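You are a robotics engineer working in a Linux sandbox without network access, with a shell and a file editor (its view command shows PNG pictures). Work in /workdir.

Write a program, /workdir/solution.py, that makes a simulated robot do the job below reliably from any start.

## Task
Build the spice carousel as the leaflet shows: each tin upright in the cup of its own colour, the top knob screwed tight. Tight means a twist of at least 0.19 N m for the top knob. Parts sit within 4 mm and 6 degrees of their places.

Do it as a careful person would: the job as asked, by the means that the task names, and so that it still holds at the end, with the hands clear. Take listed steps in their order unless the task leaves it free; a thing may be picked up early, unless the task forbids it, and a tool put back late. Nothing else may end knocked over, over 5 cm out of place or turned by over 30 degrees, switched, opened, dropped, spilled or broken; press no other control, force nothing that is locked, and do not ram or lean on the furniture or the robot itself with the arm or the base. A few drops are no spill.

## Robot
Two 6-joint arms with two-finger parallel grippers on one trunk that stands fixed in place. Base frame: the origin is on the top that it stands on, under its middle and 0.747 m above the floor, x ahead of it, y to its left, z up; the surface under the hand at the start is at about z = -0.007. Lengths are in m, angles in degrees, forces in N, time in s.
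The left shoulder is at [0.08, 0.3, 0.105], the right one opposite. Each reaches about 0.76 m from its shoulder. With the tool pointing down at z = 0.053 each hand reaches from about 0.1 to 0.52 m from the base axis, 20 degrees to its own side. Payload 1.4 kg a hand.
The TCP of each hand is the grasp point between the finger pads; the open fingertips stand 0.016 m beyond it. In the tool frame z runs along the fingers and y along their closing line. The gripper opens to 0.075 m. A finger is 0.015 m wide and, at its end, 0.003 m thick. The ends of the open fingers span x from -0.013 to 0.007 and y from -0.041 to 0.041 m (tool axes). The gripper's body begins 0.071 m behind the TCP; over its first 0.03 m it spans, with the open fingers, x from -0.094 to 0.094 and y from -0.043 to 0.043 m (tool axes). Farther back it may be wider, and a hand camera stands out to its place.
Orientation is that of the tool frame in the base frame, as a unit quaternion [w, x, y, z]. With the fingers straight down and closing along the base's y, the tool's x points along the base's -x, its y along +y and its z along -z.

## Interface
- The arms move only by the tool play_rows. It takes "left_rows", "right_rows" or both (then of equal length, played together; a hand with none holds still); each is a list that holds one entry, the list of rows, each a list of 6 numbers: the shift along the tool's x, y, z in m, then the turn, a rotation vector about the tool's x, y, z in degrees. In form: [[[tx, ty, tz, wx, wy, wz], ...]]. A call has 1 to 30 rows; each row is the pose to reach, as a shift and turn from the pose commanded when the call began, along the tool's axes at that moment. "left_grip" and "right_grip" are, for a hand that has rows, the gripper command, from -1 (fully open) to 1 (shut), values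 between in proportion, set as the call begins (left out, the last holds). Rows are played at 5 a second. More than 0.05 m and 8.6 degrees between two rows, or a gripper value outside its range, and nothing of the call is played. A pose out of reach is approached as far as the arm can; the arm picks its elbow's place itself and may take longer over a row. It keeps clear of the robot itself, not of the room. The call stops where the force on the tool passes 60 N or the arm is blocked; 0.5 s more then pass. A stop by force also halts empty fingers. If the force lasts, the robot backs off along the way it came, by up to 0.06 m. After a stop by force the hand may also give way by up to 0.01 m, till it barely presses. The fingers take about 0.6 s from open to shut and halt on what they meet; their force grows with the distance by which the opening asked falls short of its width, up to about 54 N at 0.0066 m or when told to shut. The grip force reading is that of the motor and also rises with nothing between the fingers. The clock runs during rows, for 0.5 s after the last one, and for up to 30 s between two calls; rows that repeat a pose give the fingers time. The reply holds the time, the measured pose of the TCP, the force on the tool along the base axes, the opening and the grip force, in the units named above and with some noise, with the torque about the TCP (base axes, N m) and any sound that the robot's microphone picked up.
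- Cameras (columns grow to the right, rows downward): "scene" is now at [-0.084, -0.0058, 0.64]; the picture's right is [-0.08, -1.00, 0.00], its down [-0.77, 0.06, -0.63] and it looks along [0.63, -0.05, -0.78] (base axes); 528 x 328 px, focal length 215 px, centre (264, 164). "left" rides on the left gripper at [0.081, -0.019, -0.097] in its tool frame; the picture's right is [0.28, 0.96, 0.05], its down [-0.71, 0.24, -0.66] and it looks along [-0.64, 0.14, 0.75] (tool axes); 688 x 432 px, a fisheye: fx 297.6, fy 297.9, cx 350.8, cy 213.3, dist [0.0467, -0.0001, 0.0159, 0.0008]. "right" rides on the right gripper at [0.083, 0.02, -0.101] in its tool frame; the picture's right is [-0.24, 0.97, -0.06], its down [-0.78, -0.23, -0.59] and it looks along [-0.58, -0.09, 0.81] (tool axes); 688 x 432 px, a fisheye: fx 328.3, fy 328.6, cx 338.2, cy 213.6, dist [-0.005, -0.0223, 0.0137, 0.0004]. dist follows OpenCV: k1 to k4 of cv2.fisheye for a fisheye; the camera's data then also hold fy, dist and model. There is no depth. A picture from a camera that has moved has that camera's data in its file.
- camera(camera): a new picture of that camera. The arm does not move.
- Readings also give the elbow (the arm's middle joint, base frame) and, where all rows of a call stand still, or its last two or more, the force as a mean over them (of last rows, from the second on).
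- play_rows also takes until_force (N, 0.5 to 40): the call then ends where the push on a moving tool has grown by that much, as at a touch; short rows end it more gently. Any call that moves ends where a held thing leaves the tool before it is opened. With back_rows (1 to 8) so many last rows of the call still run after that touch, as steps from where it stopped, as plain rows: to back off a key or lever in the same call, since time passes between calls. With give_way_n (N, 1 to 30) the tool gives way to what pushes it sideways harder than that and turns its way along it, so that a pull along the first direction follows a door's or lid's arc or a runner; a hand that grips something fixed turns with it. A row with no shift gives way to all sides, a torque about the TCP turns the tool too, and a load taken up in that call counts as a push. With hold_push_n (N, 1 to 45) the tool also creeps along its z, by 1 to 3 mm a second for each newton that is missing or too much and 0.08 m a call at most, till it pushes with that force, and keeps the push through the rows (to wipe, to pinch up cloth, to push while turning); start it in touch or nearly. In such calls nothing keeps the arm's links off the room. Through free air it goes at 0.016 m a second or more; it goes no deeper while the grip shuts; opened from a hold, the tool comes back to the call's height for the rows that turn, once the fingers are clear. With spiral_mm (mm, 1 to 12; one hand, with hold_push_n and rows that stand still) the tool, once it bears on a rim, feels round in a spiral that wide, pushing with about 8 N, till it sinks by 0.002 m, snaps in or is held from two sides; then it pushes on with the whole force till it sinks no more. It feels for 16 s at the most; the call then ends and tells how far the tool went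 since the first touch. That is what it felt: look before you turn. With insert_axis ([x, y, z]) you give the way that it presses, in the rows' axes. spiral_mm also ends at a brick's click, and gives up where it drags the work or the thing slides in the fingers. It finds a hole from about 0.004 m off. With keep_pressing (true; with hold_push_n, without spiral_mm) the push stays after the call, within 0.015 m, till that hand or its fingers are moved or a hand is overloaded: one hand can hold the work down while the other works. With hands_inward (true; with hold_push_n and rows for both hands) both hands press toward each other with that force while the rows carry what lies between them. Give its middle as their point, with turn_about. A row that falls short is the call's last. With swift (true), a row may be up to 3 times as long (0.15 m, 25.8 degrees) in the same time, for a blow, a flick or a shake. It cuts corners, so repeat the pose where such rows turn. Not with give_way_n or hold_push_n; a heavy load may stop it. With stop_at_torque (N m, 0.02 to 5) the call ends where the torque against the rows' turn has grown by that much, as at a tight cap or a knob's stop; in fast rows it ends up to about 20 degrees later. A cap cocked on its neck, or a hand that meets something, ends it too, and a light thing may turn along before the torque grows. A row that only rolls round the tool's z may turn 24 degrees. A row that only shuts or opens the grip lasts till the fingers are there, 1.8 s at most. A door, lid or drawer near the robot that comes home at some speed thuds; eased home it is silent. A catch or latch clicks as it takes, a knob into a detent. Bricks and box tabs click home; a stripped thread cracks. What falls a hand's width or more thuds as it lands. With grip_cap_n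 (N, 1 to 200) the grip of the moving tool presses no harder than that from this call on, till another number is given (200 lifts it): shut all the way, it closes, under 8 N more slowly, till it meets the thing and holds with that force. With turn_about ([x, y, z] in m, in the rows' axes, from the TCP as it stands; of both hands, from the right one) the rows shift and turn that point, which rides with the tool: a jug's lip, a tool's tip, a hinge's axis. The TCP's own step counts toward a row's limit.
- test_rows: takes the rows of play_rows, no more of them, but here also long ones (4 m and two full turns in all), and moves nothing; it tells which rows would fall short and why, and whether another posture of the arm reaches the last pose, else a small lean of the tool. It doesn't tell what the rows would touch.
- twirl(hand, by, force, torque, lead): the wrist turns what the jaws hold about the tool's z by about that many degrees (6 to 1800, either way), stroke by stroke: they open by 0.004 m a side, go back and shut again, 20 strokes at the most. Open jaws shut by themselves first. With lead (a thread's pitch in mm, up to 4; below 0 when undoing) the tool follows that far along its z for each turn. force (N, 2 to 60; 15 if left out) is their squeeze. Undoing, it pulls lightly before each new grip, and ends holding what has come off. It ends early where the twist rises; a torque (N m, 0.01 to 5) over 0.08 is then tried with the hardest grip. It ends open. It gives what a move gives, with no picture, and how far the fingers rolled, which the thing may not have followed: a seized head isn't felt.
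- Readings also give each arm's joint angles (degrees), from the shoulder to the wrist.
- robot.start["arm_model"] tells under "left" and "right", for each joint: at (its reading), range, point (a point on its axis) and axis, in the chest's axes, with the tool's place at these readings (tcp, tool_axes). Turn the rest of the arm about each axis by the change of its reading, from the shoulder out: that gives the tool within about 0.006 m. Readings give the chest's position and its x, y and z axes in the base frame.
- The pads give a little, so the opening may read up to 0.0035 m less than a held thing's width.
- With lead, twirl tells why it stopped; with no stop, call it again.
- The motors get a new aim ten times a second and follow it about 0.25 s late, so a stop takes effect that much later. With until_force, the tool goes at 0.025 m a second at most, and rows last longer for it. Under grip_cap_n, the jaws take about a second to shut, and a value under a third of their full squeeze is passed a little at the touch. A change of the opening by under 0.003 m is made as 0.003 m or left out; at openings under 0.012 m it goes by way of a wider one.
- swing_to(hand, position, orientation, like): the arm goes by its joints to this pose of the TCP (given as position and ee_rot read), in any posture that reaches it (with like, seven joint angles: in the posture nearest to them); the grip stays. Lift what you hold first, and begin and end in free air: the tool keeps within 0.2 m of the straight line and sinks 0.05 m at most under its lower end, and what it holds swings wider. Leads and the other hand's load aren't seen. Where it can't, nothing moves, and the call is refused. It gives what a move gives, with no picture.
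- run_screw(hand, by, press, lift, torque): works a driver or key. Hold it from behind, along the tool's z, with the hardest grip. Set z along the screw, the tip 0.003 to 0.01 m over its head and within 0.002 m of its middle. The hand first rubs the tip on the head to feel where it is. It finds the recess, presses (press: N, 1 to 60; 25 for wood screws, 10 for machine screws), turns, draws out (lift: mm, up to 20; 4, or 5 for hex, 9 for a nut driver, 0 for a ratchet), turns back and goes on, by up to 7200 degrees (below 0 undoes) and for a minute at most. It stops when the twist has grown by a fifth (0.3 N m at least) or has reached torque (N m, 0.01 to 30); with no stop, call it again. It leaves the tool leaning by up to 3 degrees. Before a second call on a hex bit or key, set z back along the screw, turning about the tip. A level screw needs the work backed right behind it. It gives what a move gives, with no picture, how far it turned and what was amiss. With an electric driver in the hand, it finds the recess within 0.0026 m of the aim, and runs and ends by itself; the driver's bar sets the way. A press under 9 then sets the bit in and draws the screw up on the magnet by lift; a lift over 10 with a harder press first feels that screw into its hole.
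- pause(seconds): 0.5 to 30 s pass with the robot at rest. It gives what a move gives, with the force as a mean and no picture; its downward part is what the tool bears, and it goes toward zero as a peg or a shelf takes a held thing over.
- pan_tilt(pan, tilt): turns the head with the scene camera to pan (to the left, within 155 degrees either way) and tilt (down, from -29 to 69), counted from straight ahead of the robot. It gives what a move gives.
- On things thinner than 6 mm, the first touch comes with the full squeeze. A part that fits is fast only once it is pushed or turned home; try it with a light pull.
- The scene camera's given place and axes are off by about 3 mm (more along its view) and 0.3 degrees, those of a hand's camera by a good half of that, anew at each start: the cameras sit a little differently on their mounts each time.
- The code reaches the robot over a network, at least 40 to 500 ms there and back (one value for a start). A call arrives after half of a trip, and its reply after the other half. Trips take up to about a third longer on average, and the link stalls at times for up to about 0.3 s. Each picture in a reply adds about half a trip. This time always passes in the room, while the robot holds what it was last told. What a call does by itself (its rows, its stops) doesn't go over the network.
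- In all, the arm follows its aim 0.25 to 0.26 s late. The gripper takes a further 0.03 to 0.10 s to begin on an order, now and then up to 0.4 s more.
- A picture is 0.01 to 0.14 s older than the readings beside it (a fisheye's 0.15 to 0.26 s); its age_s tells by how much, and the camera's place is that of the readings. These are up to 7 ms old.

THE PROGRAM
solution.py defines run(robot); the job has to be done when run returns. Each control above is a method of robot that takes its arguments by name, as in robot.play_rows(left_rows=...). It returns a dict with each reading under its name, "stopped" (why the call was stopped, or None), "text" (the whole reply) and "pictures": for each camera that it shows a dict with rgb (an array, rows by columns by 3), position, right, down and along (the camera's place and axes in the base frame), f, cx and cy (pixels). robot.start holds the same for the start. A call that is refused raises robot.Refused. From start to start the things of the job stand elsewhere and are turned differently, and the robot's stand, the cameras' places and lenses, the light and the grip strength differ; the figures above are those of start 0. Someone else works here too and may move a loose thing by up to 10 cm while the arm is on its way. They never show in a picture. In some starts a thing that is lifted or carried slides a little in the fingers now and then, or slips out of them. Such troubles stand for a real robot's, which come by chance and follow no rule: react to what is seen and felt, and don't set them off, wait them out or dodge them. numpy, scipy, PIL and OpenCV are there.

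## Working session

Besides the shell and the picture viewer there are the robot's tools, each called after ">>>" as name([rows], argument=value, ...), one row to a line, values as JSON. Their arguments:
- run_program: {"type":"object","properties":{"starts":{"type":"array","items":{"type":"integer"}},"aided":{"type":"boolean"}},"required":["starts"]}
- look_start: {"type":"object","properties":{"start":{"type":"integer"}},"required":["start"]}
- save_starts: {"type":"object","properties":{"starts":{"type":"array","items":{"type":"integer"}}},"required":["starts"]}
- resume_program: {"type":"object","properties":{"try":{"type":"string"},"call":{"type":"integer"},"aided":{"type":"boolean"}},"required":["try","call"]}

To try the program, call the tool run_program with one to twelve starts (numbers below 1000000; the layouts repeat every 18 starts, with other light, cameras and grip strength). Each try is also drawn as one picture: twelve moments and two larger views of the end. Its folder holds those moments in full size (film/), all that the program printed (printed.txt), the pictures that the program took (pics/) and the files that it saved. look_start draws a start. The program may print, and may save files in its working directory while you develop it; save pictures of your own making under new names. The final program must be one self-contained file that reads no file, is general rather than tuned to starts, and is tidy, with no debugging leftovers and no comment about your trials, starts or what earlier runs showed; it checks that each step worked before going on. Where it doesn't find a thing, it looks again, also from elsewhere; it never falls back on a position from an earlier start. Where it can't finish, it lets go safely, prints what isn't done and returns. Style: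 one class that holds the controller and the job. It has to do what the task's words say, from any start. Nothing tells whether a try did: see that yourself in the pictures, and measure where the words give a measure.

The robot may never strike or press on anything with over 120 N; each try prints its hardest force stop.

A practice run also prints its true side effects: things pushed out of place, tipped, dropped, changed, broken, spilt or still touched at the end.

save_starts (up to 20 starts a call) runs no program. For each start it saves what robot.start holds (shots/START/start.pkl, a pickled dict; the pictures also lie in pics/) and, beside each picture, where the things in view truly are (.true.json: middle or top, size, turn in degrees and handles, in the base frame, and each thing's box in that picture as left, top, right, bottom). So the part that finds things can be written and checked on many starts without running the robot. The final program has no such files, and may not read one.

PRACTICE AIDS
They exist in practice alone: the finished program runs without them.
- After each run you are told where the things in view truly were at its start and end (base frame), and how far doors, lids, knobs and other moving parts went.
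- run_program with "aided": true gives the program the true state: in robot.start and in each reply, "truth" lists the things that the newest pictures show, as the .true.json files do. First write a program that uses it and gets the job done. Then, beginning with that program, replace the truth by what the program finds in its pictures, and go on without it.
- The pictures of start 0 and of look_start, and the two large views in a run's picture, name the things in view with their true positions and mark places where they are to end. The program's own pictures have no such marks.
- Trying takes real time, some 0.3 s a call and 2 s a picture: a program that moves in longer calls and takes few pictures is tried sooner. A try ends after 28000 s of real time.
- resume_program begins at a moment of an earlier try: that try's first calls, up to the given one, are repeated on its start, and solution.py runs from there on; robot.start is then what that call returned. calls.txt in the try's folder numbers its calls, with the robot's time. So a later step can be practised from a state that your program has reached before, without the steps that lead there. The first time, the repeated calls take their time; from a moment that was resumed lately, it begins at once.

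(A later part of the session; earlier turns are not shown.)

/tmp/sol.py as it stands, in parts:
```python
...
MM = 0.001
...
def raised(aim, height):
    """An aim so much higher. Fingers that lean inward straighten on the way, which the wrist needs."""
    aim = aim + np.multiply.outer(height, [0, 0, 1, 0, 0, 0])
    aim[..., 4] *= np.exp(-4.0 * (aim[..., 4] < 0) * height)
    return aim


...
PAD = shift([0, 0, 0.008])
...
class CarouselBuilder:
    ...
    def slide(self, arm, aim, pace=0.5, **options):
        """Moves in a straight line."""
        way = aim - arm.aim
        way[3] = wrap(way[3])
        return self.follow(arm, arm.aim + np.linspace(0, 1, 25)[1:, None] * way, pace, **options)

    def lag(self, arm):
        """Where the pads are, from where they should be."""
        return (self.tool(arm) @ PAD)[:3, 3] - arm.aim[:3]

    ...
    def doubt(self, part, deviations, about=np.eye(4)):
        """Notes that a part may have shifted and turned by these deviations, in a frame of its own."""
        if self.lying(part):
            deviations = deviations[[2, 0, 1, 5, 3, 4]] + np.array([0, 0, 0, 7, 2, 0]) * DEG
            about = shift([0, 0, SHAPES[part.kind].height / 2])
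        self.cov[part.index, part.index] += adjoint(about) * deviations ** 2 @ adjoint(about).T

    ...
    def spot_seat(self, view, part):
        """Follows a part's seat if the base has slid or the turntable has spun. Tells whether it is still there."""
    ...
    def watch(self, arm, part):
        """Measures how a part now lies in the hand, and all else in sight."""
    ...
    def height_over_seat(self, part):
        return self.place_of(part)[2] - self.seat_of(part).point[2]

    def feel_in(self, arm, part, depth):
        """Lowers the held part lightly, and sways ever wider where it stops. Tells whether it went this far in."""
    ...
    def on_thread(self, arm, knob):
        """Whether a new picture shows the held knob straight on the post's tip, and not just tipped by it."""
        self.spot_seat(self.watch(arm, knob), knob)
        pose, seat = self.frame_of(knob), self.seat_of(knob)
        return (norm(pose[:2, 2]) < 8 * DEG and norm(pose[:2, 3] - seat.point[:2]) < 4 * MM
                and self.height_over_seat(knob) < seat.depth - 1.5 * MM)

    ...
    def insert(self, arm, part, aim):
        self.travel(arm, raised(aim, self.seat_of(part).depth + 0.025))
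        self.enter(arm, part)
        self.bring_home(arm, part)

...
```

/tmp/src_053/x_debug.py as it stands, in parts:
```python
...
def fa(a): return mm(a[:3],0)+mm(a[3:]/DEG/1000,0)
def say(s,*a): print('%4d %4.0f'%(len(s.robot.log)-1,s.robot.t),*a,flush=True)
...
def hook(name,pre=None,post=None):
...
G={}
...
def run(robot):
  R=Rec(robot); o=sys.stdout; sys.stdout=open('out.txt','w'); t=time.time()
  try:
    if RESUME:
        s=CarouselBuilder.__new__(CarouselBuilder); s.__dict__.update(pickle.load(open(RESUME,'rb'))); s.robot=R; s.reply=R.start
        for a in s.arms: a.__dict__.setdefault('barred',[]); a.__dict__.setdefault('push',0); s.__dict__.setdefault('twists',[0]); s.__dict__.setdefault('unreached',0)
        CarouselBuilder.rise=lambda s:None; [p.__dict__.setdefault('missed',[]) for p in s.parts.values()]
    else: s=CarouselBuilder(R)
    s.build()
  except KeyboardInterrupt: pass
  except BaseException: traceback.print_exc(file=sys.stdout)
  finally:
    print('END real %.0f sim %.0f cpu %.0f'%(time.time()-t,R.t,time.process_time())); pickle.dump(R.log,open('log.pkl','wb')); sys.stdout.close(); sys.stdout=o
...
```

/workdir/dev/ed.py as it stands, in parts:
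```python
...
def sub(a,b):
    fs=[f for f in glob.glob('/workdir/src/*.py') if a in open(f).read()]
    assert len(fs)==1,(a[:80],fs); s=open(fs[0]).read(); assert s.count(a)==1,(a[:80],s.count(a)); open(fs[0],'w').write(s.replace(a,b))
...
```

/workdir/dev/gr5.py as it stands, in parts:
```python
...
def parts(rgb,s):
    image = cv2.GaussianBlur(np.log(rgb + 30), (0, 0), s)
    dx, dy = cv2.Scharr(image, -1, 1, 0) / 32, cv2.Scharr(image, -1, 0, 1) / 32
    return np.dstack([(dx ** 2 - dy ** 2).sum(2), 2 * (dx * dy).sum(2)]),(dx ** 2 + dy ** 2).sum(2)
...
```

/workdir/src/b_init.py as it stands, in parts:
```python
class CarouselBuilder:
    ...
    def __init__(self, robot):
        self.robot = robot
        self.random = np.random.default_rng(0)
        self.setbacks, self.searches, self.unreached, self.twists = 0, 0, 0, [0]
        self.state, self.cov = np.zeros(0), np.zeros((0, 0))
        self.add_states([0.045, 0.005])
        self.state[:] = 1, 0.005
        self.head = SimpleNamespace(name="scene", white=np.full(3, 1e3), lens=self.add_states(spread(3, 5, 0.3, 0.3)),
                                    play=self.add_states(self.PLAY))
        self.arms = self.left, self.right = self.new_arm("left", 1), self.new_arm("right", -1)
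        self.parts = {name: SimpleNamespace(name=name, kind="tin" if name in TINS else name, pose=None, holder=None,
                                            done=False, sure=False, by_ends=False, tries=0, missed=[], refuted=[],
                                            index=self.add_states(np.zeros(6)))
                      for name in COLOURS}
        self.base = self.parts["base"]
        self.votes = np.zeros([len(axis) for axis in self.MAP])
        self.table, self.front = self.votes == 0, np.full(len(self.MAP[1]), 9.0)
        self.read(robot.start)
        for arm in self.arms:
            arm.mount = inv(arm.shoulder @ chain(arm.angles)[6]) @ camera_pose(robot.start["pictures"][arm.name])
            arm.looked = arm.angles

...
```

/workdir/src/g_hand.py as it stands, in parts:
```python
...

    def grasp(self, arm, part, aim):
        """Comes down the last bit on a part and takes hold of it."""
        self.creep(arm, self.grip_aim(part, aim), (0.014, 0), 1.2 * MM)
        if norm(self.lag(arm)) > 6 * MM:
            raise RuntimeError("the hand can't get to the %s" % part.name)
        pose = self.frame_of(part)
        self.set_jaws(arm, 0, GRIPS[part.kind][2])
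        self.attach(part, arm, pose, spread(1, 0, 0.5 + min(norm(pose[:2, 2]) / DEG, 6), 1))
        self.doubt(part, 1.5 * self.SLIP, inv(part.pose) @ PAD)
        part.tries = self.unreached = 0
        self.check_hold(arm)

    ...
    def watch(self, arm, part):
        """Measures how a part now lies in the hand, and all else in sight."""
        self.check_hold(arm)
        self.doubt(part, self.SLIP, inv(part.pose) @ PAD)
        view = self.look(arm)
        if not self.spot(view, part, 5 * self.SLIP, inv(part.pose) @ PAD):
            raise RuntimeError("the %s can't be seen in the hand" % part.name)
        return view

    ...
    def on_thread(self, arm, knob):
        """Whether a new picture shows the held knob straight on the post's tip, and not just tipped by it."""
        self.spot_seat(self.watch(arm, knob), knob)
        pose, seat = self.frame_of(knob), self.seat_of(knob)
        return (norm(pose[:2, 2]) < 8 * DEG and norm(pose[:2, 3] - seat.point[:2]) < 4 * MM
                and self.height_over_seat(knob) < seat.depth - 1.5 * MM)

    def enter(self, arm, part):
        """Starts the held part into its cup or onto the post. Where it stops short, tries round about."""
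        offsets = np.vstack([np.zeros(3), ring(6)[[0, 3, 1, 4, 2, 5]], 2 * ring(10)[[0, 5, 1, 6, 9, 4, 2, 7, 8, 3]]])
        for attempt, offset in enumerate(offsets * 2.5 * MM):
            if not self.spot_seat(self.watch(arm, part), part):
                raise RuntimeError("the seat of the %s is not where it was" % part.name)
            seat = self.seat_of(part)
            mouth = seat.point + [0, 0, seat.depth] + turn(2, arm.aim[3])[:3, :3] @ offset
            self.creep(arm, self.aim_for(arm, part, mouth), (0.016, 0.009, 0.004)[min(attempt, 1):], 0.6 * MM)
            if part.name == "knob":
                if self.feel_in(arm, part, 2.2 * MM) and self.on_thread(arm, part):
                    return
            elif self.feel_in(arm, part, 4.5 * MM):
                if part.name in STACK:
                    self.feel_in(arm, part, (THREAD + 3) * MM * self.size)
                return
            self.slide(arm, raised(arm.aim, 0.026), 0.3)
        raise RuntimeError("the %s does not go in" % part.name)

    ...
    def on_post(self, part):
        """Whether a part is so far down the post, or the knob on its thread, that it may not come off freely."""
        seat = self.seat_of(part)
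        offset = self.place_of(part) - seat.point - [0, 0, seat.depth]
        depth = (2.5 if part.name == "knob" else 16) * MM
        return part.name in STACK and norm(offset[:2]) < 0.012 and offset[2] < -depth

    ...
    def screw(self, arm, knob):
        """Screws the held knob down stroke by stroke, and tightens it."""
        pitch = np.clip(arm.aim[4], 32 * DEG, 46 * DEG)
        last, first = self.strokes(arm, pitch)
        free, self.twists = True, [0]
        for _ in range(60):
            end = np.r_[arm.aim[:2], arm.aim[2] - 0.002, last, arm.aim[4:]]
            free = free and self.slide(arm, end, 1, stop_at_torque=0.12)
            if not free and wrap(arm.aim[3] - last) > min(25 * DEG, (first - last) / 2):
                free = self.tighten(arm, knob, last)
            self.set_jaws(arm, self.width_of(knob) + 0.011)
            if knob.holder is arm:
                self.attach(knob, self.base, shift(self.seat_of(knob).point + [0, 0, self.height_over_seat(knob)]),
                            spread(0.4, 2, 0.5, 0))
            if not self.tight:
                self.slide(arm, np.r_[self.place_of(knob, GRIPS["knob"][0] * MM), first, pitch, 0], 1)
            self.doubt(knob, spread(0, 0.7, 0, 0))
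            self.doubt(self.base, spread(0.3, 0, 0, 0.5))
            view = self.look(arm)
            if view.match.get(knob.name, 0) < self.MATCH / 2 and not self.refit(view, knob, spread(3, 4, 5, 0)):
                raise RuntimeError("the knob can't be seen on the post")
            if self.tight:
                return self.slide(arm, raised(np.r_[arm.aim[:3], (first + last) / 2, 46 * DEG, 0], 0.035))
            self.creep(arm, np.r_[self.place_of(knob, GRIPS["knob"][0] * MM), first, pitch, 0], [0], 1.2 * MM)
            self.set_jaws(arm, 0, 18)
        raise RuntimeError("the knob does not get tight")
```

```bash
cd /workdir && cat dev/ed.py && python - <<'E'
import sys; sys.path.insert(0,'dev')
from ed import *
sub('''    def grasp(self, arm, part, aim):
''','''    def allow_slip(self, part, times):
        """Notes that a part may have shifted between the pads. The knob's outline says too little of a slight tilt."""
        tilt = 0.2 if part.name == "knob" else 1
        self.doubt(part, times * self.SLIP * [1, 1, 1, 1, tilt, 1], inv(part.pose) @ PAD)

    def grasp(self, arm, part, aim):
''')
sub('''        self.doubt(part, 1.5 * self.SLIP, inv(part.pose) @ PAD)
''','''        self.allow_slip(part, 1.5)
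''')
sub('''        self.doubt(part, self.SLIP, inv(part.pose) @ PAD)
''','''        self.allow_slip(part, 1)
''')
sub('''        self.spot_seat(self.watch(arm, knob), knob)
''','''        self.doubt(knob, self.SLIP, inv(knob.pose) @ PAD)
        self.spot_seat(self.watch(arm, knob), knob)
''')
sub('''    def enter(self, arm, part):
''','''    def caught(self, arm, knob):
        """Tries with a light pull whether the thread already holds the knob."""
        stand, height = arm.aim, self.height_over_seat(knob)
        self.slide(arm, raised(stand, self.lag(arm)[2] + 0.009), 0.15)
        if self.height_over_seat(knob) > height + 0.004:
            return False
        return self.slide(arm, stand, 0.15)

    def enter(self, arm, part):
''')
sub('''                if self.feel_in(arm, part, 2.2 * MM) and self.on_thread(arm, part):
                    return
''','''                if self.feel_in(arm, part, 2 * MM) and self.on_thread(arm, part) or self.caught(arm, part):
                    return
''')
sub('''        for attempt, offset in enumerate(offsets * 2.5 * MM):
''','''        self.threaded = False
        for attempt, offset in enumerate(offsets * 2.5 * MM):
''')
sub('''        depth = (2.5 if part.name == "knob" else 16) * MM
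''','''        depth = (16 if part.name != "knob" else -1 if self.threaded else 2.5) * MM
''')
sub('''        free, self.twists = True, [0]
''','''        free, self.threaded, self.twists = True, True, [0]
''')
sub('''        self.setbacks, self.searches, self.unreached, self.twists = 0, 0, 0, [0]
''','''        self.setbacks = self.searches = self.unreached = 0
        self.threaded, self.twists = False, [0]
''')
E
cat >> src/x_debug.py <<'E'
hook('caught',lambda s,a,p:say(s,'  pull'),lambda s,r,a,p:say(s,'  caught',r))
_sj=CarouselBuilder.set_jaws
def sj(s,a,o,*x):
    k=s.parts['knob']
    if PULL and s.threaded and k.holder is a and o>0 and not G.get('pulled'):
        G['pulled']=1; say(s,'  TEST after first stroke',fa(a.aim)); s.caught(a,k) or s.slide(a,raised(a.aim,-.013),.15)
    return _sj(s,a,o,*x)
CarouselBuilder.set_jaws=sj
PULL=1
E
cat src/e_find.py src/f_plan.py | wc -l; sh mk.sh "" && echo ok
```

```text
import re,glob
def sub(a,b):
    fs=[f for f in glob.glob('/workdir/src/*.py') if a in open(f).read()]
    assert len(fs)==1,(a[:80],fs); s=open(fs[0]).read(); assert s.count(a)==1,(a[:80],s.count(a)); open(fs[0],'w').write(s.replace(a,b))
def fn(name,b):
    """replace whole def"""
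    pat=re.compile(r'^( *)def %s\(.*?\n(?=\n*(?:\Z|\1\S|\S))'%name,re.S|re.M)
    fs=[f for f in glob.glob('/workdir/src/[a-w]*.py') if pat.search(open(f).read())]; assert len(fs)==1,(name,fs)
    s=open(fs[0]).read(); open(fs[0],'w').write(pat.sub(lambda m:b.lstrip('\n'),s,1))
416
ok
```

```bash
cd /workdir && sed -i "s/s.__dict__.setdefault('unreached',0)/s.__dict__.setdefault('unreached',0); s.__dict__.setdefault('threaded',False)/" src/x_debug.py && grep -n "STEP knob" runs/052_start163/out.txt runs/052_start162/out.txt && head -3 runs/052_start163/calls.txt && cat o.sh o2.sh o3.sh && ls runs | tail -40 | tr '\n' ' '
```

```text
runs/052_start163/out.txt:320: 600 1203 STEP knob size 1.041 cpu 46
runs/052_start163/out.txt:324: 615 1242 STEP knob size 1.041 cpu 48
runs/052_start163/out.txt:329: 626 1262 STEP knob size 1.041 cpu 49
runs/052_start163/out.txt:333: 641 1303 STEP knob size 1.041 cpu 49
runs/052_start163/out.txt:390:0.05 0.0 -0.01 0.06 -0.01 0.01 0.02 0.03 0.14 0.15 0.15 0.15 0.14 0.21 0.15 0.13 0.12 0.21 0.26 0.12 0.22 0.14 0.2 0.26 0.58  868 1845 STEP knob size 1.040 cpu 58
runs/052_start162/out.txt:363: 626 1073 STEP knob size 0.986 cpu 47
runs/052_start162/out.txt:367: 641 1106 STEP knob size 0.986 cpu 47
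runs/052_start162/out.txt:372: 652 1119 STEP knob size 0.986 cpu 48
runs/052_start162/out.txt:376: 666 1154 STEP knob size 0.986 cpu 48
runs/052_start162/out.txt:437:0.04 0.05 0.08 0.02 0.05 -0.01 0.01 0.06 0.11 0.2 0.12 0.15 0.13 0.12 0.14 0.32 0.37 0.39 0.44  886 1636 STEP knob size 0.986 cpu 56
1 0.9 s swing_to
2 3.7 s play_rows
3 4.8 s swing_to
r=${1:-$(ls /workdir/runs | tail -1)}; sed "s/  */ /g; s/None //; s/{}//; s/'left_mean force': \[[^]]*\],* *//; s/'right_mean force': \[[^]]*\],* *//; s/{}//" /workdir/runs/$r/out.txt | cut -c1-300
sh /workdir/o.sh | sed 's/^left \[[^]]*\]//; s/ t [0-9.]* //; s/\] \[[^]]*\] tilt/] tilt/; s/,//g' | awk '/^ (top|car|ball|large)/{printf "%s",$0;next}{printf "\n%s",$0}' | cut -c1-300
# compact log
sed 's/  */ /g; s/^ //; s/ size [0-9.]* cpu.*//; s/ h ([-0-9.]*) depth/ d/' runs/$1/out.txt | grep -v 'STEP\|  *pick \|held w' | cut -d' ' -f1,3- | cut -c1-${2:-400}
050_start150 050_start151 050_start154 050_start159 051_start152 051_start153 051_start155 051_start156 051_start157 051_start158 051_start160 051_start161 051_start162 051_start164 051_start165 051_start167 052_start152 052_start162 052_start163 052_start164 052_start165 052_start166 052_start168 052_start169 052_start170 052_start171 052_start172 052_start173 053_start174 053_start175 053_start176 053_start177 053_start178 053_start179 053_start180 053_start181 053_start182 053_start183 053_start184 053_start185 
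```

>>> run_program(starts=[180,163,164,148,178,186,187,188,189,190,191,192], aided=true)

```text
start 180: the program ran to its end; ended at 1974 s after 925 calls; force stops 0; side effects: none; picture: runs/054_start180/film.png
truly, at the start (base frame, m): carousel base middle [0.385, 0.194, 0.095], turned -108.0 degrees; ball race middle [0.099, 0.143, -0.001], turned -8.0 degrees; paprika tin middle [0.22, -0.112, 0.021], turned 116.0 degrees; turmeric tin middle [0.138, 0.063, 0.021], turned 134.0 degrees; oregano tin middle [0.288, -0.291, 0.021], turned -60.0 degrees; cinnamon tin middle [0.465, 0.016, 0.021], turned 67.0 degrees; poppy tin middle [0.38, -0.016, 0.021], turned 176.0 degrees; garlic tin middle [0.333, -0.195, 0.021], turned 26.0 degrees; large turntable middle [0.411, 0.57, 0.011], turned 119.0 degrees; cumin tin middle [0.48, 0.106, 0.021], turned 108.0 degrees; sumac tin middle [0.459, -0.138, 0.021], turned -69.0 degrees; pepper tin middle [0.227, 0.146, 0.021], turned 146.0 degrees; ginger tin middle [0.325, 0.079, 0.021], turned 144.0 degrees; small turntable middle [0.478, 0.339, 0.021], turned -92.0 degrees; spacer column middle [0.295, -0.071, 0.021], turned 151.0 degrees; brass collar middle [0.346, -0.096, -0.001], turned 178.0 degrees
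truly, at the end (base frame, m): paprika tin middle [0.366, 0.274, 0.056], turned -167.0 degrees; turmeric tin middle [0.309, 0.226, 0.056], turned -166.0 degrees; oregano tin middle [0.322, 0.152, 0.056], turned -62.0 degrees; cinnamon tin middle [0.392, 0.127, 0.056], turned 114.0 degrees; large turntable middle [0.379, 0.201, 0.041], turned 70.0 degrees; cumin tin middle [0.394, 0.153, 0.148], turned 178.0 degrees; sumac tin middle [0.427, 0.217, 0.148], turned 5.0 degrees; pepper tin middle [0.362, 0.249, 0.148], turned -153.0 degrees; ginger tin middle [0.33, 0.185, 0.148], turned -88.0 degrees; small turntable middle [0.379, 0.201, 0.142], turned -117.0 degrees; brass collar middle [0.379, 0.201, 0.176], turned -156.0 degrees; top knob middle [0.379, 0.201, 0.202], turned -178.0 degrees

start 163: the program ran to its end; ended at 1887 s after 878 calls; force stops 0; side effects: none; picture: runs/054_start163/film.png
truly, at the start (base frame, m): carousel base middle [0.284, 0.168, 0.097], turned -93.0 degrees; ball race middle [0.469, 0.22, -0.003], turned -26.0 degrees; paprika tin middle [0.433, -0.02, 0.019], turned -55.0 degrees; turmeric tin middle [0.255, -0.047, 0.019], turned -97.0 degrees; oregano tin middle [0.493, -0.056, 0.019], turned -48.0 degrees; cinnamon tin middle [0.393, -0.103, 0.019], turned -137.0 degrees; poppy tin middle [0.29, -0.247, 0.019], turned -95.0 degrees; garlic tin middle [0.152, 0.215, 0.019], turned -1.0 degrees; large turntable middle [0.161, 0.553, 0.009], turned -177.0 degrees; cumin tin middle [0.534, -0.263, 0.019], turned 16.0 degrees; sumac tin middle [0.31, -0.38, 0.019], turned -111.0 degrees; pepper tin middle [0.488, 0.082, 0.019], turned -127.0 degrees; ginger tin middle [0.136, 0.128, 0.019], turned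 92.0 degrees; small turntable middle [0.431, 0.358, 0.02], turned -107.0 degrees; spacer column middle [0.203, -0.146, 0.02], turned 117.0 degrees; brass collar middle [0.364, 0.036, -0.003], turned -143.0 degrees
truly, at the end (base frame, m): paprika tin middle [0.258, 0.243, 0.057], turned -14.0 degrees; turmeric tin middle [0.206, 0.184, 0.057], turned -76.0 degrees; oregano tin middle [0.232, 0.109, 0.057], turned 42.0 degrees; cinnamon tin middle [0.308, 0.094, 0.057], turned -136.0 degrees; large turntable middle [0.283, 0.168, 0.041], turned 78.0 degrees; cumin tin middle [0.272, 0.116, 0.153], turned 76.0 degrees; sumac tin middle [0.337, 0.155, 0.153], turned -31.0 degrees; pepper tin middle [0.295, 0.22, 0.153], turned -127.0 degrees; ginger tin middle [0.232, 0.18, 0.153], turned 82.0 degrees; small turntable middle [0.284, 0.168, 0.147], turned -148.0 degrees; brass collar middle [0.284, 0.168, 0.183], turned 117.0 degrees; top knob middle [0.284, 0.168, 0.21], turned -79.0 degrees

start 164: the program ran to its end; ended at 1641 s after 869 calls; force stops 0; side effects: none; picture: runs/054_start164/film.png
truly, at the start (base frame, m): carousel base middle [0.326, 0.165, 0.096], turned -75.0 degrees; paprika tin middle [0.389, -0.085, 0.02], turned 47.0 degrees; turmeric tin middle [0.396, 0.051, 0.02], turned 82.0 degrees; oregano tin middle [0.313, 0.002, 0.02], turned 18.0 degrees; cinnamon tin middle [0.306, -0.358, 0.02], turned -129.0 degrees; poppy tin middle [0.222, -0.049, 0.02], turned -39.0 degrees; garlic tin middle [0.555, -0.15, 0.02], turned 161.0 degrees; large turntable middle [0.303, 0.607, 0.011], turned -172.0 degrees; cumin tin middle [0.111, 0.01, 0.02], turned -36.0 degrees; sumac tin middle [0.25, -0.117,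 0.02], turned 59.0 degrees; pepper tin middle [0.11, -0.151, 0.02], turned 19.0 degrees; ginger tin middle [0.474, -0.262, 0.02], turned -118.0 degrees; small turntable middle [0.405, 0.362, 0.021], turned -77.0 degrees; spacer column middle [0.457, -0.192, 0.021], turned -61.0 degrees; brass collar middle [0.464, -0.07, -0.001], turned -91.0 degrees; top knob middle [0.356, -0.169, 0.01], turned -63.0 degrees
truly, at the end (base frame, m): paprika tin middle [0.255, 0.204, 0.057], turned 151.0 degrees; turmeric tin middle [0.252, 0.129, 0.057], turned 88.0 degrees; oregano tin middle [0.317, 0.087, 0.057], turned 63.0 degrees; garlic tin middle [0.322, 0.24, 0.057], turned -174.0 degrees; large turntable middle [0.319, 0.164, 0.041], turned 118.0 degrees; cumin tin middle [0.34, 0.117, 0.15], turned 40.0 degrees; sumac tin middle [0.366, 0.185, 0.15], turned 153.0 degrees; pepper tin middle [0.298, 0.212, 0.15], turned 73.0 degrees; ginger tin middle [0.272, 0.142, 0.15], turned -84.0 degrees; small turntable middle [0.319, 0.164, 0.144], turned -111.0 degrees; brass collar middle [0.319, 0.164, 0.179], turned -66.0 degrees; top knob middle [0.319, 0.164, 0.205], turned 79.0 degrees

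start 148: the program ran to its end; ended at 1691 s after 835 calls; force stops 0; side effects: none; picture: runs/054_start148/film.png
truly, at the start (base frame, m): carousel base middle [0.305, 0.115, 0.096], turned -90.0 degrees; ball race middle [0.191, 0.282, 0.004], turned 55.0 degrees; paprika tin middle [0.201, -0.359, 0.024], turned 139.0 degrees; turmeric tin middle [0.424, -0.133, 0.024], turned -13.0 degrees; oregano tin middle [0.149, 0.005, 0.024], turned -15.0 degrees; cinnamon tin middle [0.326, -0.005, 0.024], turned 77.0 degrees; poppy tin middle [0.339, -0.239, 0.024], turned 109.0 degrees; garlic tin middle [0.426, 0.013, 0.024], turned 44.0 degrees; large turntable middle [0.241, 0.54, 0.015], turned 79.0 degrees; cumin tin middle [0.471, -0.199, 0.024], turned -45.0 degrees; sumac tin middle [0.18, 0.1, 0.024], turned 63.0 degrees; pepper tin middle [0.489, -0.055, 0.024], turned -10.0 degrees; ginger tin middle [0.25, -0.067, 0.024], turned -168.0 degrees; small turntable middle [0.425, 0.281, 0.025], turned -77.0 degrees; spacer column middle [0.237, -0.179, 0.025], turned 25.0 degrees; brass collar middle [0.429, 0.158, 0.004], turned -48.0 degrees
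truly, at the end (base frame, m): turmeric tin middle [0.308, 0.186, 0.059], turned -24.0 degrees; oregano tin middle [0.244, 0.153, 0.059], turned -36.0 degrees; cinnamon tin middle [0.241, 0.083, 0.059], turned 87.0 degrees; poppy tin middle [0.301, 0.044, 0.059], turned 140.0 degrees; large turntable middle [0.304, 0.114, 0.044], turned -3.0 degrees; cumin tin middle [0.32, 0.067, 0.146], turned 25.0 degrees; sumac tin middle [0.35, 0.129, 0.146], turned 107.0 degrees; pepper tin middle [0.289, 0.16, 0.146], turned 50.0 degrees; ginger tin middle [0.258, 0.098, 0.146], turned -98.0 degrees; small turntable middle [0.304, 0.114, 0.141], turned -117.0 degrees; brass collar middle [0.304, 0.114, 0.174], turned 171.0 degrees; top knob middle [0.304, 0.114, 0.198], turned 4.0 degrees

start 178: the program ran to its end; ended at 1612 s after 834 calls; force stops 0; side effects: none; picture: runs/054_start178/film.png
truly, at the start (base frame, m): carousel base middle [0.312, 0.181, 0.088], turned -97.0 degrees; ball race middle [0.196, 0.317, -0.004], turned -86.0 degrees; paprika tin middle [0.462, 0.045, 0.017], turned -177.0 degrees; turmeric tin middle [0.126, 0.01, 0.017], turned 33.0 degrees; oregano tin middle [0.477, 0.274, 0.017], turned -173.0 degrees; cinnamon tin middle [0.241, -0.005, 0.017], turned -6.0 degrees; poppy tin middle [0.225, -0.218, 0.017], turned -123.0 degrees; garlic tin middle [0.276, -0.12, 0.017], turned 118.0 degrees; large turntable middle [0.156, 0.5, 0.008], turned -89.0 degrees; cumin tin middle [0.37, -0.285, 0.017], turned -139.0 degrees; sumac tin middle [0.323, -0.017, 0.017], turned -150.0 degrees; pepper tin middle [0.46, 0.139, 0.017], turned -78.0 degrees; ginger tin middle [0.155, 0.148, 0.017], turned 132.0 degrees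; small turntable middle [0.376, 0.41, 0.017], turned -91.0 degrees; spacer column middle [0.207, 0.068, 0.017], turned 132.0 degrees; brass collar middle [0.479, -0.011, -0.004], turned 17.0 degrees
truly, at the end (base frame, m): paprika tin middle [0.251, 0.218, 0.051], turned -96.0 degrees; turmeric tin middle [0.245, 0.148, 0.051], turned 24.0 degrees; oregano tin middle [0.304, 0.108, 0.051], turned 7.0 degrees; large turntable middle [0.309, 0.178, 0.036], turned 116.0 degrees; cumin tin middle [0.305, 0.13, 0.139], turned -78.0 degrees; sumac tin middle [0.357, 0.174, 0.139], turned -109.0 degrees; pepper tin middle [0.314, 0.227, 0.139], turned -78.0 degrees; ginger tin middle [0.26, 0.182, 0.139], turned -138.0 degrees; small turntable middle [0.309, 0.178, 0.134], turned -140.0 degrees; brass collar middle [0.31, 0.178, 0.166], turned 2.0 degrees; top knob middle [0.31, 0.178, 0.191], turned -15.0 degrees

start 186: the program ran to its end; ended at 3566 s after 1311 calls; force stops 0; side effects: none; picture: runs/054_start186/film.png
truly, at the start (base frame, m): carousel base middle [0.288, 0.184, 0.099], turned -54.0 degrees; ball race middle [0.509, 0.23, 0.004], turned 105.0 degrees; paprika tin middle [0.44, 0.18, 0.026], turned -72.0 degrees; turmeric tin middle [0.518, -0.018, 0.026], turned 52.0 degrees; oregano tin middle [0.324, -0.085, 0.026], turned -132.0 degrees; cinnamon tin middle [0.268, 0.011, 0.026], turned -3.0 degrees; poppy tin middle [0.482, 0.069, 0.026], turned 174.0 degrees; garlic tin middle [0.582, -0.039, 0.026], turned 136.0 degrees; large turntable middle [0.162, 0.509, 0.016], turned -120.0 degrees; cumin tin middle [0.113, 0.184, 0.026], turned -49.0 degrees; sumac tin middle [0.437, 0.267, 0.026], turned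 -26.0 degrees; pepper tin middle [0.176, -0.102, 0.026], turned -10.0 degrees; ginger tin middle [0.321, -0.175, 0.026], turned 78.0 degrees; small turntable middle [0.422, 0.445, 0.026], turned 2.0 degrees; spacer column middle [0.398, -0.081, 0.026], turned 46.0 degrees; brass collar middle [0.34, 0.017, 0.004], turned 159.0 degrees
truly, at the end (base frame, m): paprika tin middle [0.277, 0.257, 0.061], turned -42.0 degrees; turmeric tin middle [0.219, 0.211, 0.061], turned 97.0 degrees; oregano tin middle [0.23, 0.139, 0.061], turned -127.0 degrees; cinnamon tin middle [0.299, 0.111, 0.061], turned 6.0 degrees; large turntable middle [0.288, 0.184, 0.046], turned 68.0 degrees; cumin tin middle [0.333, 0.207, 0.152], turned -19.0 degrees; sumac tin middle [0.266, 0.229, 0.152], turned -46.0 degrees; pepper tin middle [0.244, 0.162, 0.152], turned 60.0 degrees; ginger tin middle [0.311, 0.14, 0.152], turned 78.0 degrees; small turntable middle [0.288, 0.184, 0.146], turned -19.0 degrees; brass collar middle [0.288, 0.184, 0.18], turned 160.0 degrees

start 187: the program ran to its end; ended at 1397 s after 811 calls; force stops 0; side effects: none; picture: runs/054_start187/film.png
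truly, at the start (base frame, m): carousel base middle [0.234, 0.164, 0.108], turned 4.0 degrees; ball race middle [0.458, 0.27, 0.006], turned -95.0 degrees; paprika tin middle [0.264, -0.043, 0.029], turned 151.0 degrees; turmeric tin middle [0.504, -0.093, 0.029], turned -115.0 degrees; oregano tin middle [0.207, -0.15, 0.029], turned 58.0 degrees; cinnamon tin middle [0.378, 0.232, 0.029], turned 27.0 degrees; poppy tin middle [0.342, -0.023, 0.029], turned -151.0 degrees; garlic tin middle [0.453, 0.066, 0.029], turned 102.0 degrees; large turntable middle [0.231, 0.672, 0.019], turned -150.0 degrees; cumin tin middle [0.161, -0.026, 0.029], turned 96.0 degrees; sumac tin middle [0.418, -0.151, 0.029], turned 73.0 degrees; pepper tin middle [0.278, 0.346, 0.029], turned 165.0 degrees; ginger tin middle [0.319, 0.074, 0.029], turned -36.0 degrees; small turntable middle [0.398, 0.42, 0.029], turned -89.0 degrees; spacer column middle [0.289, -0.152, 0.029], turned -49.0 degrees; brass collar middle [0.355, 0.185, 0.006], turned 77.0 degrees
truly, at the end (base frame, m): paprika tin middle [0.236, 0.243, 0.067], turned -168.0 degrees; turmeric tin middle [0.166, 0.205, 0.067], turned -65.0 degrees; oregano tin middle [0.165, 0.124, 0.067], turned 68.0 degrees; cinnamon tin middle [0.233, 0.085, 0.067], turned -13.0 degrees; large turntable middle [0.234, 0.164, 0.051], turned 59.0 degrees; cumin tin middle [0.258, 0.115, 0.165], turned 127.0 degrees; sumac tin middle [0.284, 0.188, 0.165], turned 132.0 degrees; pepper tin middle [0.212, 0.214, 0.165], turned 136.0 degrees; ginger tin middle [0.185, 0.141, 0.165], turned 54.0 degrees; small turntable middle [0.234, 0.164, 0.159], turned -110.0 degrees; brass collar middle [0.235, 0.164, 0.195], turned -113.0 degrees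; top knob middle [0.234, 0.164, 0.222], turned -39.0 degrees

start 188: the program ran to its end; ended at 1461 s after 841 calls; force stops 0; side effects: none; picture: runs/054_start188/film.png
truly, at the start (base frame, m): carousel base middle [0.324, 0.216, 0.104], turned -14.0 degrees; ball race middle [0.452, 0.187, 0.005], turned -53.0 degrees; paprika tin middle [0.448, -0.036, 0.027], turned 76.0 degrees; turmeric tin middle [0.009, -0.163, 0.027], turned -147.0 degrees; oregano tin middle [0.178, 0.277, 0.027], turned -79.0 degrees; cinnamon tin middle [0.164, 0.106, 0.027], turned -5.0 degrees; poppy tin middle [0.267, -0.114, 0.027], turned -137.0 degrees; garlic tin middle [0.456, -0.128, 0.027], turned 47.0 degrees; large turntable middle [0.201, 0.583, 0.017], turned -72.0 degrees; cumin tin middle [0.347, 0.036, 0.027], turned 137.0 degrees; sumac tin middle [0.191, -0.047, 0.027], turned 155.0 degrees; pepper tin middle [0.307, 0.357, 0.027], turned -96.0 degrees; ginger tin middle [0.532, -0.073, 0.027], turned -14.0 degrees; small turntable middle [0.453, 0.404, 0.027], turned -75.0 degrees; spacer column middle [0.356, -0.099, 0.027], turned 141.0 degrees; brass collar middle [0.45, 0.276, 0.005], turned 64.0 degrees
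truly, at the end (base frame, m): paprika tin middle [0.277, 0.162, 0.064], turned 86.0 degrees; turmeric tin middle [0.353, 0.155, 0.064], turned -97.0 degrees; poppy tin middle [0.29, 0.294, 0.064], turned -67.0 degrees; garlic tin middle [0.246, 0.232, 0.064], turned 117.0 degrees; large turntable middle [0.321, 0.224, 0.048], turned -156.0 degrees; cumin tin middle [0.347, 0.18, 0.158], turned 147.0 degrees; sumac tin middle [0.366, 0.251, 0.158], turned -106.0 degrees; pepper tin middle [0.294, 0.27, 0.158], turned -146.0 degrees; ginger tin middle [0.276, 0.198, 0.158], turned 46.0 degrees; small turntable middle [0.321, 0.224, 0.152], turned -105.0 degrees; brass collar middle [0.321, 0.224, 0.187], turned 115.0 degrees; top knob middle [0.321, 0.224, 0.214], turned -10.0 degrees

start 189: the program ran to its end; ended at 1584 s after 836 calls; force stops 0; side effects: none; picture: runs/054_start189/film.png
truly, at the start (base frame, m): carousel base middle [0.263, 0.21, 0.107], turned -92.0 degrees; ball race middle [0.284, 0.365, 0.006], turned 13.0 degrees; paprika tin middle [0.167, -0.029, 0.029], turned 122.0 degrees; turmeric tin middle [0.289, 0.044, 0.029], turned -49.0 degrees; oregano tin middle [0.473, 0.029, 0.029], turned -122.0 degrees; cinnamon tin middle [0.473, 0.207, 0.029], turned 147.0 degrees; poppy tin middle [0.477, -0.092, 0.029], turned -96.0 degrees; garlic tin middle [0.432, -0.25, 0.029], turned -85.0 degrees; large turntable middle [0.488, 0.615, 0.019], turned -108.0 degrees; cumin tin middle [0.31, -0.202, 0.029], turned 129.0 degrees; sumac tin middle [0.407, 0.036, 0.029], turned 108.0 degrees; pepper tin middle [0.301, -0.102, 0.029], turned -52.0 degrees; ginger tin middle [0.377, -0.09, 0.029], turned -78.0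 degrees; small turntable middle [0.45, 0.35, 0.029], turned -92.0 degrees; spacer column middle [0.28, -0.032, 0.029], turned 68.0 degrees; brass collar middle [0.542, -0.029, 0.006], turned 103.0 degrees
truly, at the end (base frame, m): paprika tin middle [0.184, 0.218, 0.066], turned 111.0 degrees; turmeric tin middle [0.216, 0.147, 0.066], turned -41.0 degrees; oregano tin middle [0.293, 0.137, 0.066], turned -74.0 degrees; garlic tin middle [0.231, 0.28, 0.066], turned -55.0 degrees; large turntable middle [0.262, 0.209, 0.05], turned 144.0 degrees; cumin tin middle [0.279, 0.159, 0.162], turned 131.0 degrees; sumac tin middle [0.311, 0.227, 0.162], turned 149.0 degrees; pepper tin middle [0.244, 0.26, 0.162], turned -31.0 degrees; ginger tin middle [0.212, 0.192, 0.162], turned -37.0 degrees; small turntable middle [0.262, 0.209, 0.156], turned -116.0 degrees; brass collar middle [0.262, 0.209, 0.192], turned 120.0 degrees; top knob middle [0.262, 0.209, 0.219], turned -176.0 degrees

start 190: the program ran to its end; ended at 1576 s after 869 calls; force stops 0; side effects: none; picture: runs/054_start190/film.png
truly, at the start (base frame, m): carousel base middle [0.17, 0.018, 0.096], turned -122.0 degrees; ball race middle [0.51, -0.114, -0.002], turned 57.0 degrees; paprika tin middle [0.525, -0.416, 0.02], turned -88.0 degrees; turmeric tin middle [0.275, -0.515, 0.02], turned 124.0 degrees; oregano tin middle [0.133, -0.186, 0.02], turned 110.0 degrees; cinnamon tin middle [0.373, -0.327, 0.02], turned -178.0 degrees; poppy tin middle [0.402, -0.454, 0.02], turned -10.0 degrees; garlic tin middle [0.085, -0.563, 0.02], turned 149.0 degrees; large turntable middle [0.248, 0.304, 0.01], turned 85.0 degrees; cumin tin middle [0.287, -0.292, 0.02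], turned -170.0 degrees; sumac tin middle [0.144, -0.387, 0.02], turned 22.0 degrees; pepper tin middle [0.51, -0.197, 0.02], turned 40.0 degrees; ginger tin middle [0.457, -0.267, 0.02], turned -135.0 degrees; small turntable middle [0.448, 0.014, 0.021], turned -95.0 degrees; spacer column middle [0.28, -0.178, 0.021], turned 15.0 degrees; brass collar middle [0.337, -0.206, -0.002], turned -147.0 degrees
truly, at the end (base frame, m): carousel base middle [0.17, 0.017, 0.096], turned -122.0 degrees; turmeric tin middle [0.213, 0.078, 0.057], turned -44.0 degrees; oregano tin middle [0.138, 0.086, 0.057], turned 120.0 degrees; cinnamon tin middle [0.094, 0.024, 0.057], turned -119.0 degrees; poppy tin middle [0.124, -0.046, 0.057], turned 141.0 degrees; large turntable middle [0.169, 0.016, 0.041], turned -36.0 degrees; cumin tin middle [0.218, -0.001, 0.151], turned -110.0 degrees; sumac tin middle [0.187, 0.066, 0.151], turned 112.0 degrees; pepper tin middle [0.121, 0.035, 0.151], turned 161.0 degrees; ginger tin middle [0.151, -0.031, 0.151], turned -76.0 degrees; small turntable middle [0.17, 0.017, 0.145], turned -66.0 degrees; brass collar middle [0.17, 0.016, 0.18], turned -136.0 degrees; top knob middle [0.17, 0.017, 0.206], turned 119.0 degrees

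start 191: the program ran to its end; ended at 1419 s after 781 calls; force stops 0; side effects: none; picture: runs/054_start191/film.png
truly, at the start (base frame, m): carousel base middle [0.272, 0.117, 0.092], turned -94.0 degrees; ball race middle [0.513, 0.041, -0.003], turned 137.0 degrees; paprika tin middle [0.487, 0.138, 0.018], turned 178.0 degrees; turmeric tin middle [0.253, -0.167, 0.018], turned 160.0 degrees; oregano tin middle [0.477, -0.04, 0.018], turned 119.0 degrees; cinnamon tin middle [0.523, -0.165, 0.018], turned 169.0 degrees; poppy tin middle [0.4, -0.103, 0.018], turned 83.0 degrees; garlic tin middle [0.33, -0.057, 0.018], turned 162.0 degrees; large turntable middle [0.212, 0.493, 0.009], turned 17.0 degrees; cumin tin middle [0.153, -0.214, 0.018], turned 52.0 degrees; sumac tin middle [0.342, -0.404, 0.018], turned -30.0 degrees; pepper tin middle [0.423, 0.169, 0.018], turned 134.0 degrees; ginger tin middle [0.431, -0.184, 0.018], turned 126.0 degrees; small turntable middle [0.451, 0.345, 0.019], turned -90.0 degrees; spacer column middle [0.43, 0.002, 0.019], turned 100.0 degrees; brass collar middle [0.186, -0.049, -0.003], turned 176.0 degrees
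truly, at the end (base frame, m): paprika tin middle [0.253, 0.045, 0.054], turned 148.0 degrees; cinnamon tin middle [0.29, 0.187, 0.054], turned -160.0 degrees; poppy tin middle [0.219, 0.169, 0.054], turned 92.0 degrees; garlic tin middle [0.201, 0.097, 0.054], turned -137.0 degrees; large turntable middle [0.272, 0.116, 0.038], turned -135.0 degrees; cumin tin middle [0.267, 0.067, 0.144], turned 13.0 degrees; sumac tin middle [0.322, 0.111, 0.144], turned 11.0 degrees; pepper tin middle [0.277, 0.167, 0.144], turned 124.0 degrees; ginger tin middle [0.222, 0.122, 0.144], turned 126.0 degrees; small turntable middle [0.272, 0.116, 0.139], turned -142.0 degrees; spacer column middle [0.272, 0.117, 0.084], turned 122.0 degrees; brass collar middle [0.272, 0.117, 0.173], turned 136.0 degrees; top knob middle [0.272, 0.116, 0.198], turned 121.0 degrees

start 192: the program ran to its end; ended at 2064 s after 876 calls; force stops 0; side effects: none; picture: runs/054_start192/film.png
truly, at the start (base frame, m): carousel base middle [0.291, 0.127, 0.101], turned -102.0 degrees; ball race middle [0.393, -0.251, 0.004], turned -5.0 degrees; paprika tin middle [0.369, -0.028, 0.026], turned -94.0 degrees; turmeric tin middle [0.247, -0.344, 0.026], turned -15.0 degrees; oregano tin middle [0.434, -0.048, 0.026], turned 104.0 degrees; cinnamon tin middle [0.205, -0.188, 0.026], turned 16.0 degrees; poppy tin middle [0.42, 0.02, 0.026], turned -86.0 degrees; garlic tin middle [0.291, 0.313, 0.026], turned 152.0 degrees; large turntable middle [0.32, 0.542, 0.016], turned -108.0 degrees; cumin tin middle [0.459, 0.129, 0.026], turned 56.0 degrees; sumac tin middle [0.16, 0.17, 0.026], turned -54.0 degrees; pepper tin middle [0.199, -0.023, 0.026], turned -99.0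 degrees; ginger tin middle [0.325, -0.167, 0.026], turned 18.0 degrees; small turntable middle [0.421, 0.326, 0.026], turned -78.0 degrees; spacer column middle [0.386, -0.188, 0.026], turned 160.0 degrees; brass collar middle [0.278, 0.012, 0.004], turned 174.0 degrees
truly, at the end (base frame, m): paprika tin middle [0.217, 0.109, 0.062], turned -175.0 degrees; turmeric tin middle [0.269, 0.055, 0.062], turned 27.0 degrees; poppy tin middle [0.313, 0.199, 0.062], turned -4.0 degrees; garlic tin middle [0.239, 0.181, 0.062], turned -179.0 degrees; large turntable middle [0.291, 0.127, 0.047], turned 163.0 degrees; cumin tin middle [0.306, 0.078, 0.155], turned 67.0 degrees; sumac tin middle [0.34, 0.142, 0.155], turned -22.0 degrees; pepper tin middle [0.276, 0.176, 0.155], turned -89.0 degrees; ginger tin middle [0.242, 0.111, 0.155], turned 80.0 degrees; small turntable middle [0.291, 0.127, 0.15], turned -118.0 degrees; brass collar middle [0.292, 0.127, 0.184], turned -156.0 degrees; top knob middle [0.291, 0.127, 0.21], turned -63.0 degrees
```

```bash
cd /workdir; for d in runs/054_*; do echo "== $d $(grep -c '  pull' $d/out.txt)"; grep -E "Trying|built|Not done|HEARD|Trace|Error" $d/out.txt | cut -c1-110 | sort | uniq -c | sort -rn | head -8;  grep -A3 "  pull" $d/out.txt | grep -E "depth|caught" | sed -E 's/.*depth \(([-0-9.]*)\).*F \[[^,]*,[^,]*, ([-0-9.]*)\].*/\1(F\2)/; s/.*caught/caught/' | tr '\n' ' ' | cut -c1-400; echo; done
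```

```text
== runs/054_start148 1
      1 Trying again: the sumac is not where it was
      1 The carousel is built. The knob was tightened with 0.40 N m.
4.0(F-0.3) 2.9(F-6.6) caught True 

== runs/054_start163 1
      1 Trying again: the cinnamon is not where it was
      1 The carousel is built. The knob was tightened with 0.39 N m.
4.0(F4.4) 3.6(F-5.5) caught True 

== runs/054_start164 1
      3 Trying again: no hand can reach the ball race
      1 Trying again: the ball race is not where it was
      1 Trying again: a pose was out of reach
      1 The carousel is built. The knob was tightened with 0.48 N m.
5.7(F1.4) 5.3(F-5.2) caught True 

== runs/054_start178 1
      1 Trying again: the poppy is not where it was
      1 Trying again: the oregano is not in the hand
      1 Trying again: the ball race is not in the hand
      1 Trying again: stopped in row 8 (left hand): the held thing left the tool; the commanded pose is now the measur
      1 Trying again: stopped in row 6 (left hand): the held thing left the tool; the commanded pose is now the measur
      1 The carousel is built. The knob was tightened with 0.41 N m.
      1 !! HEARD thud
5.2(F0.2) 4.2(F-7.0) caught True 

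== runs/054_start180 4
      1 Trying again: the knob is not in the hand
      1 Trying again: stopped in row 5 (left hand): the held thing left the tool; the commanded pose is now the measur
      1 Trying again: something has been moved
      1 The carousel is built. The knob was tightened with 0.45 N m.
-6.5(F-1.5) caught False -8.8(F-1.0) caught False 2.6(F1.2) 2.2(F-6.0) caught True 

== runs/054_start186 0
     14 Trying again: no hand can reach the knob
      3 Trying again: not all parts can be found
      1 Trying again: the small turntable is not in the hand
      1 Trying again: the knob is not in the hand
      1 Trying again: stopped in row 9 (left hand): the held thing left the tool; the commanded pose is now the measur
      1 Trying again: stopped in row 8 (left hand): the held thing left the tool; the commanded pose is now the measur
      1 Not done: knob
      1 !! HEARD thud

== runs/054_start187 1
      1 The carousel is built. The knob was tightened with 0.67 N m.
6.0(F2.5) 5.3(F-5.9) caught True 

== runs/054_start188 1
      1 Trying again: something has been moved
      1 The carousel is built. The knob was tightened with 0.56 N m.
4.7(F2.7) 4.1(F-5.8) caught True 

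== runs/054_start189 3
      1 The carousel is built. The knob was tightened with 0.45 N m.
-7.9(F-1.6) caught False -10.6(F-2.0) caught False 4.0(F4.3) 3.5(F-5.4) caught True 

== runs/054_start190 1
      1 Trying again: the turmeric is not in the hand
      1 Trying again: the paprika is not where it was
      1 Trying again: the paprika is not in the hand
      1 Trying again: stopped in row 8 (right hand): the held thing left the tool; the commanded pose is now the measu
      1 Trying again: stopped in row 6 (right hand): the held thing left the tool; the commanded pose is now the measu
      1 The carousel is built. The knob was tightened with 0.39 N m.
      1 !! HEARD thud
4.9(F1.9) 4.1(F-6.3) caught True 

== runs/054_start191 1
      1 Trying again: the poppy is not where it was
      1 The carousel is built. The knob was tightened with 0.41 N m.
3.8(F5.2) 2.8(F-6.8) caught True 

== runs/054_start192 1
      1 Trying again: the collar is not where it was
      1 The carousel is built. The knob was tightened with 0.31 N m.
3.8(F2.5) 3.4(F-7.5) caught True 
```

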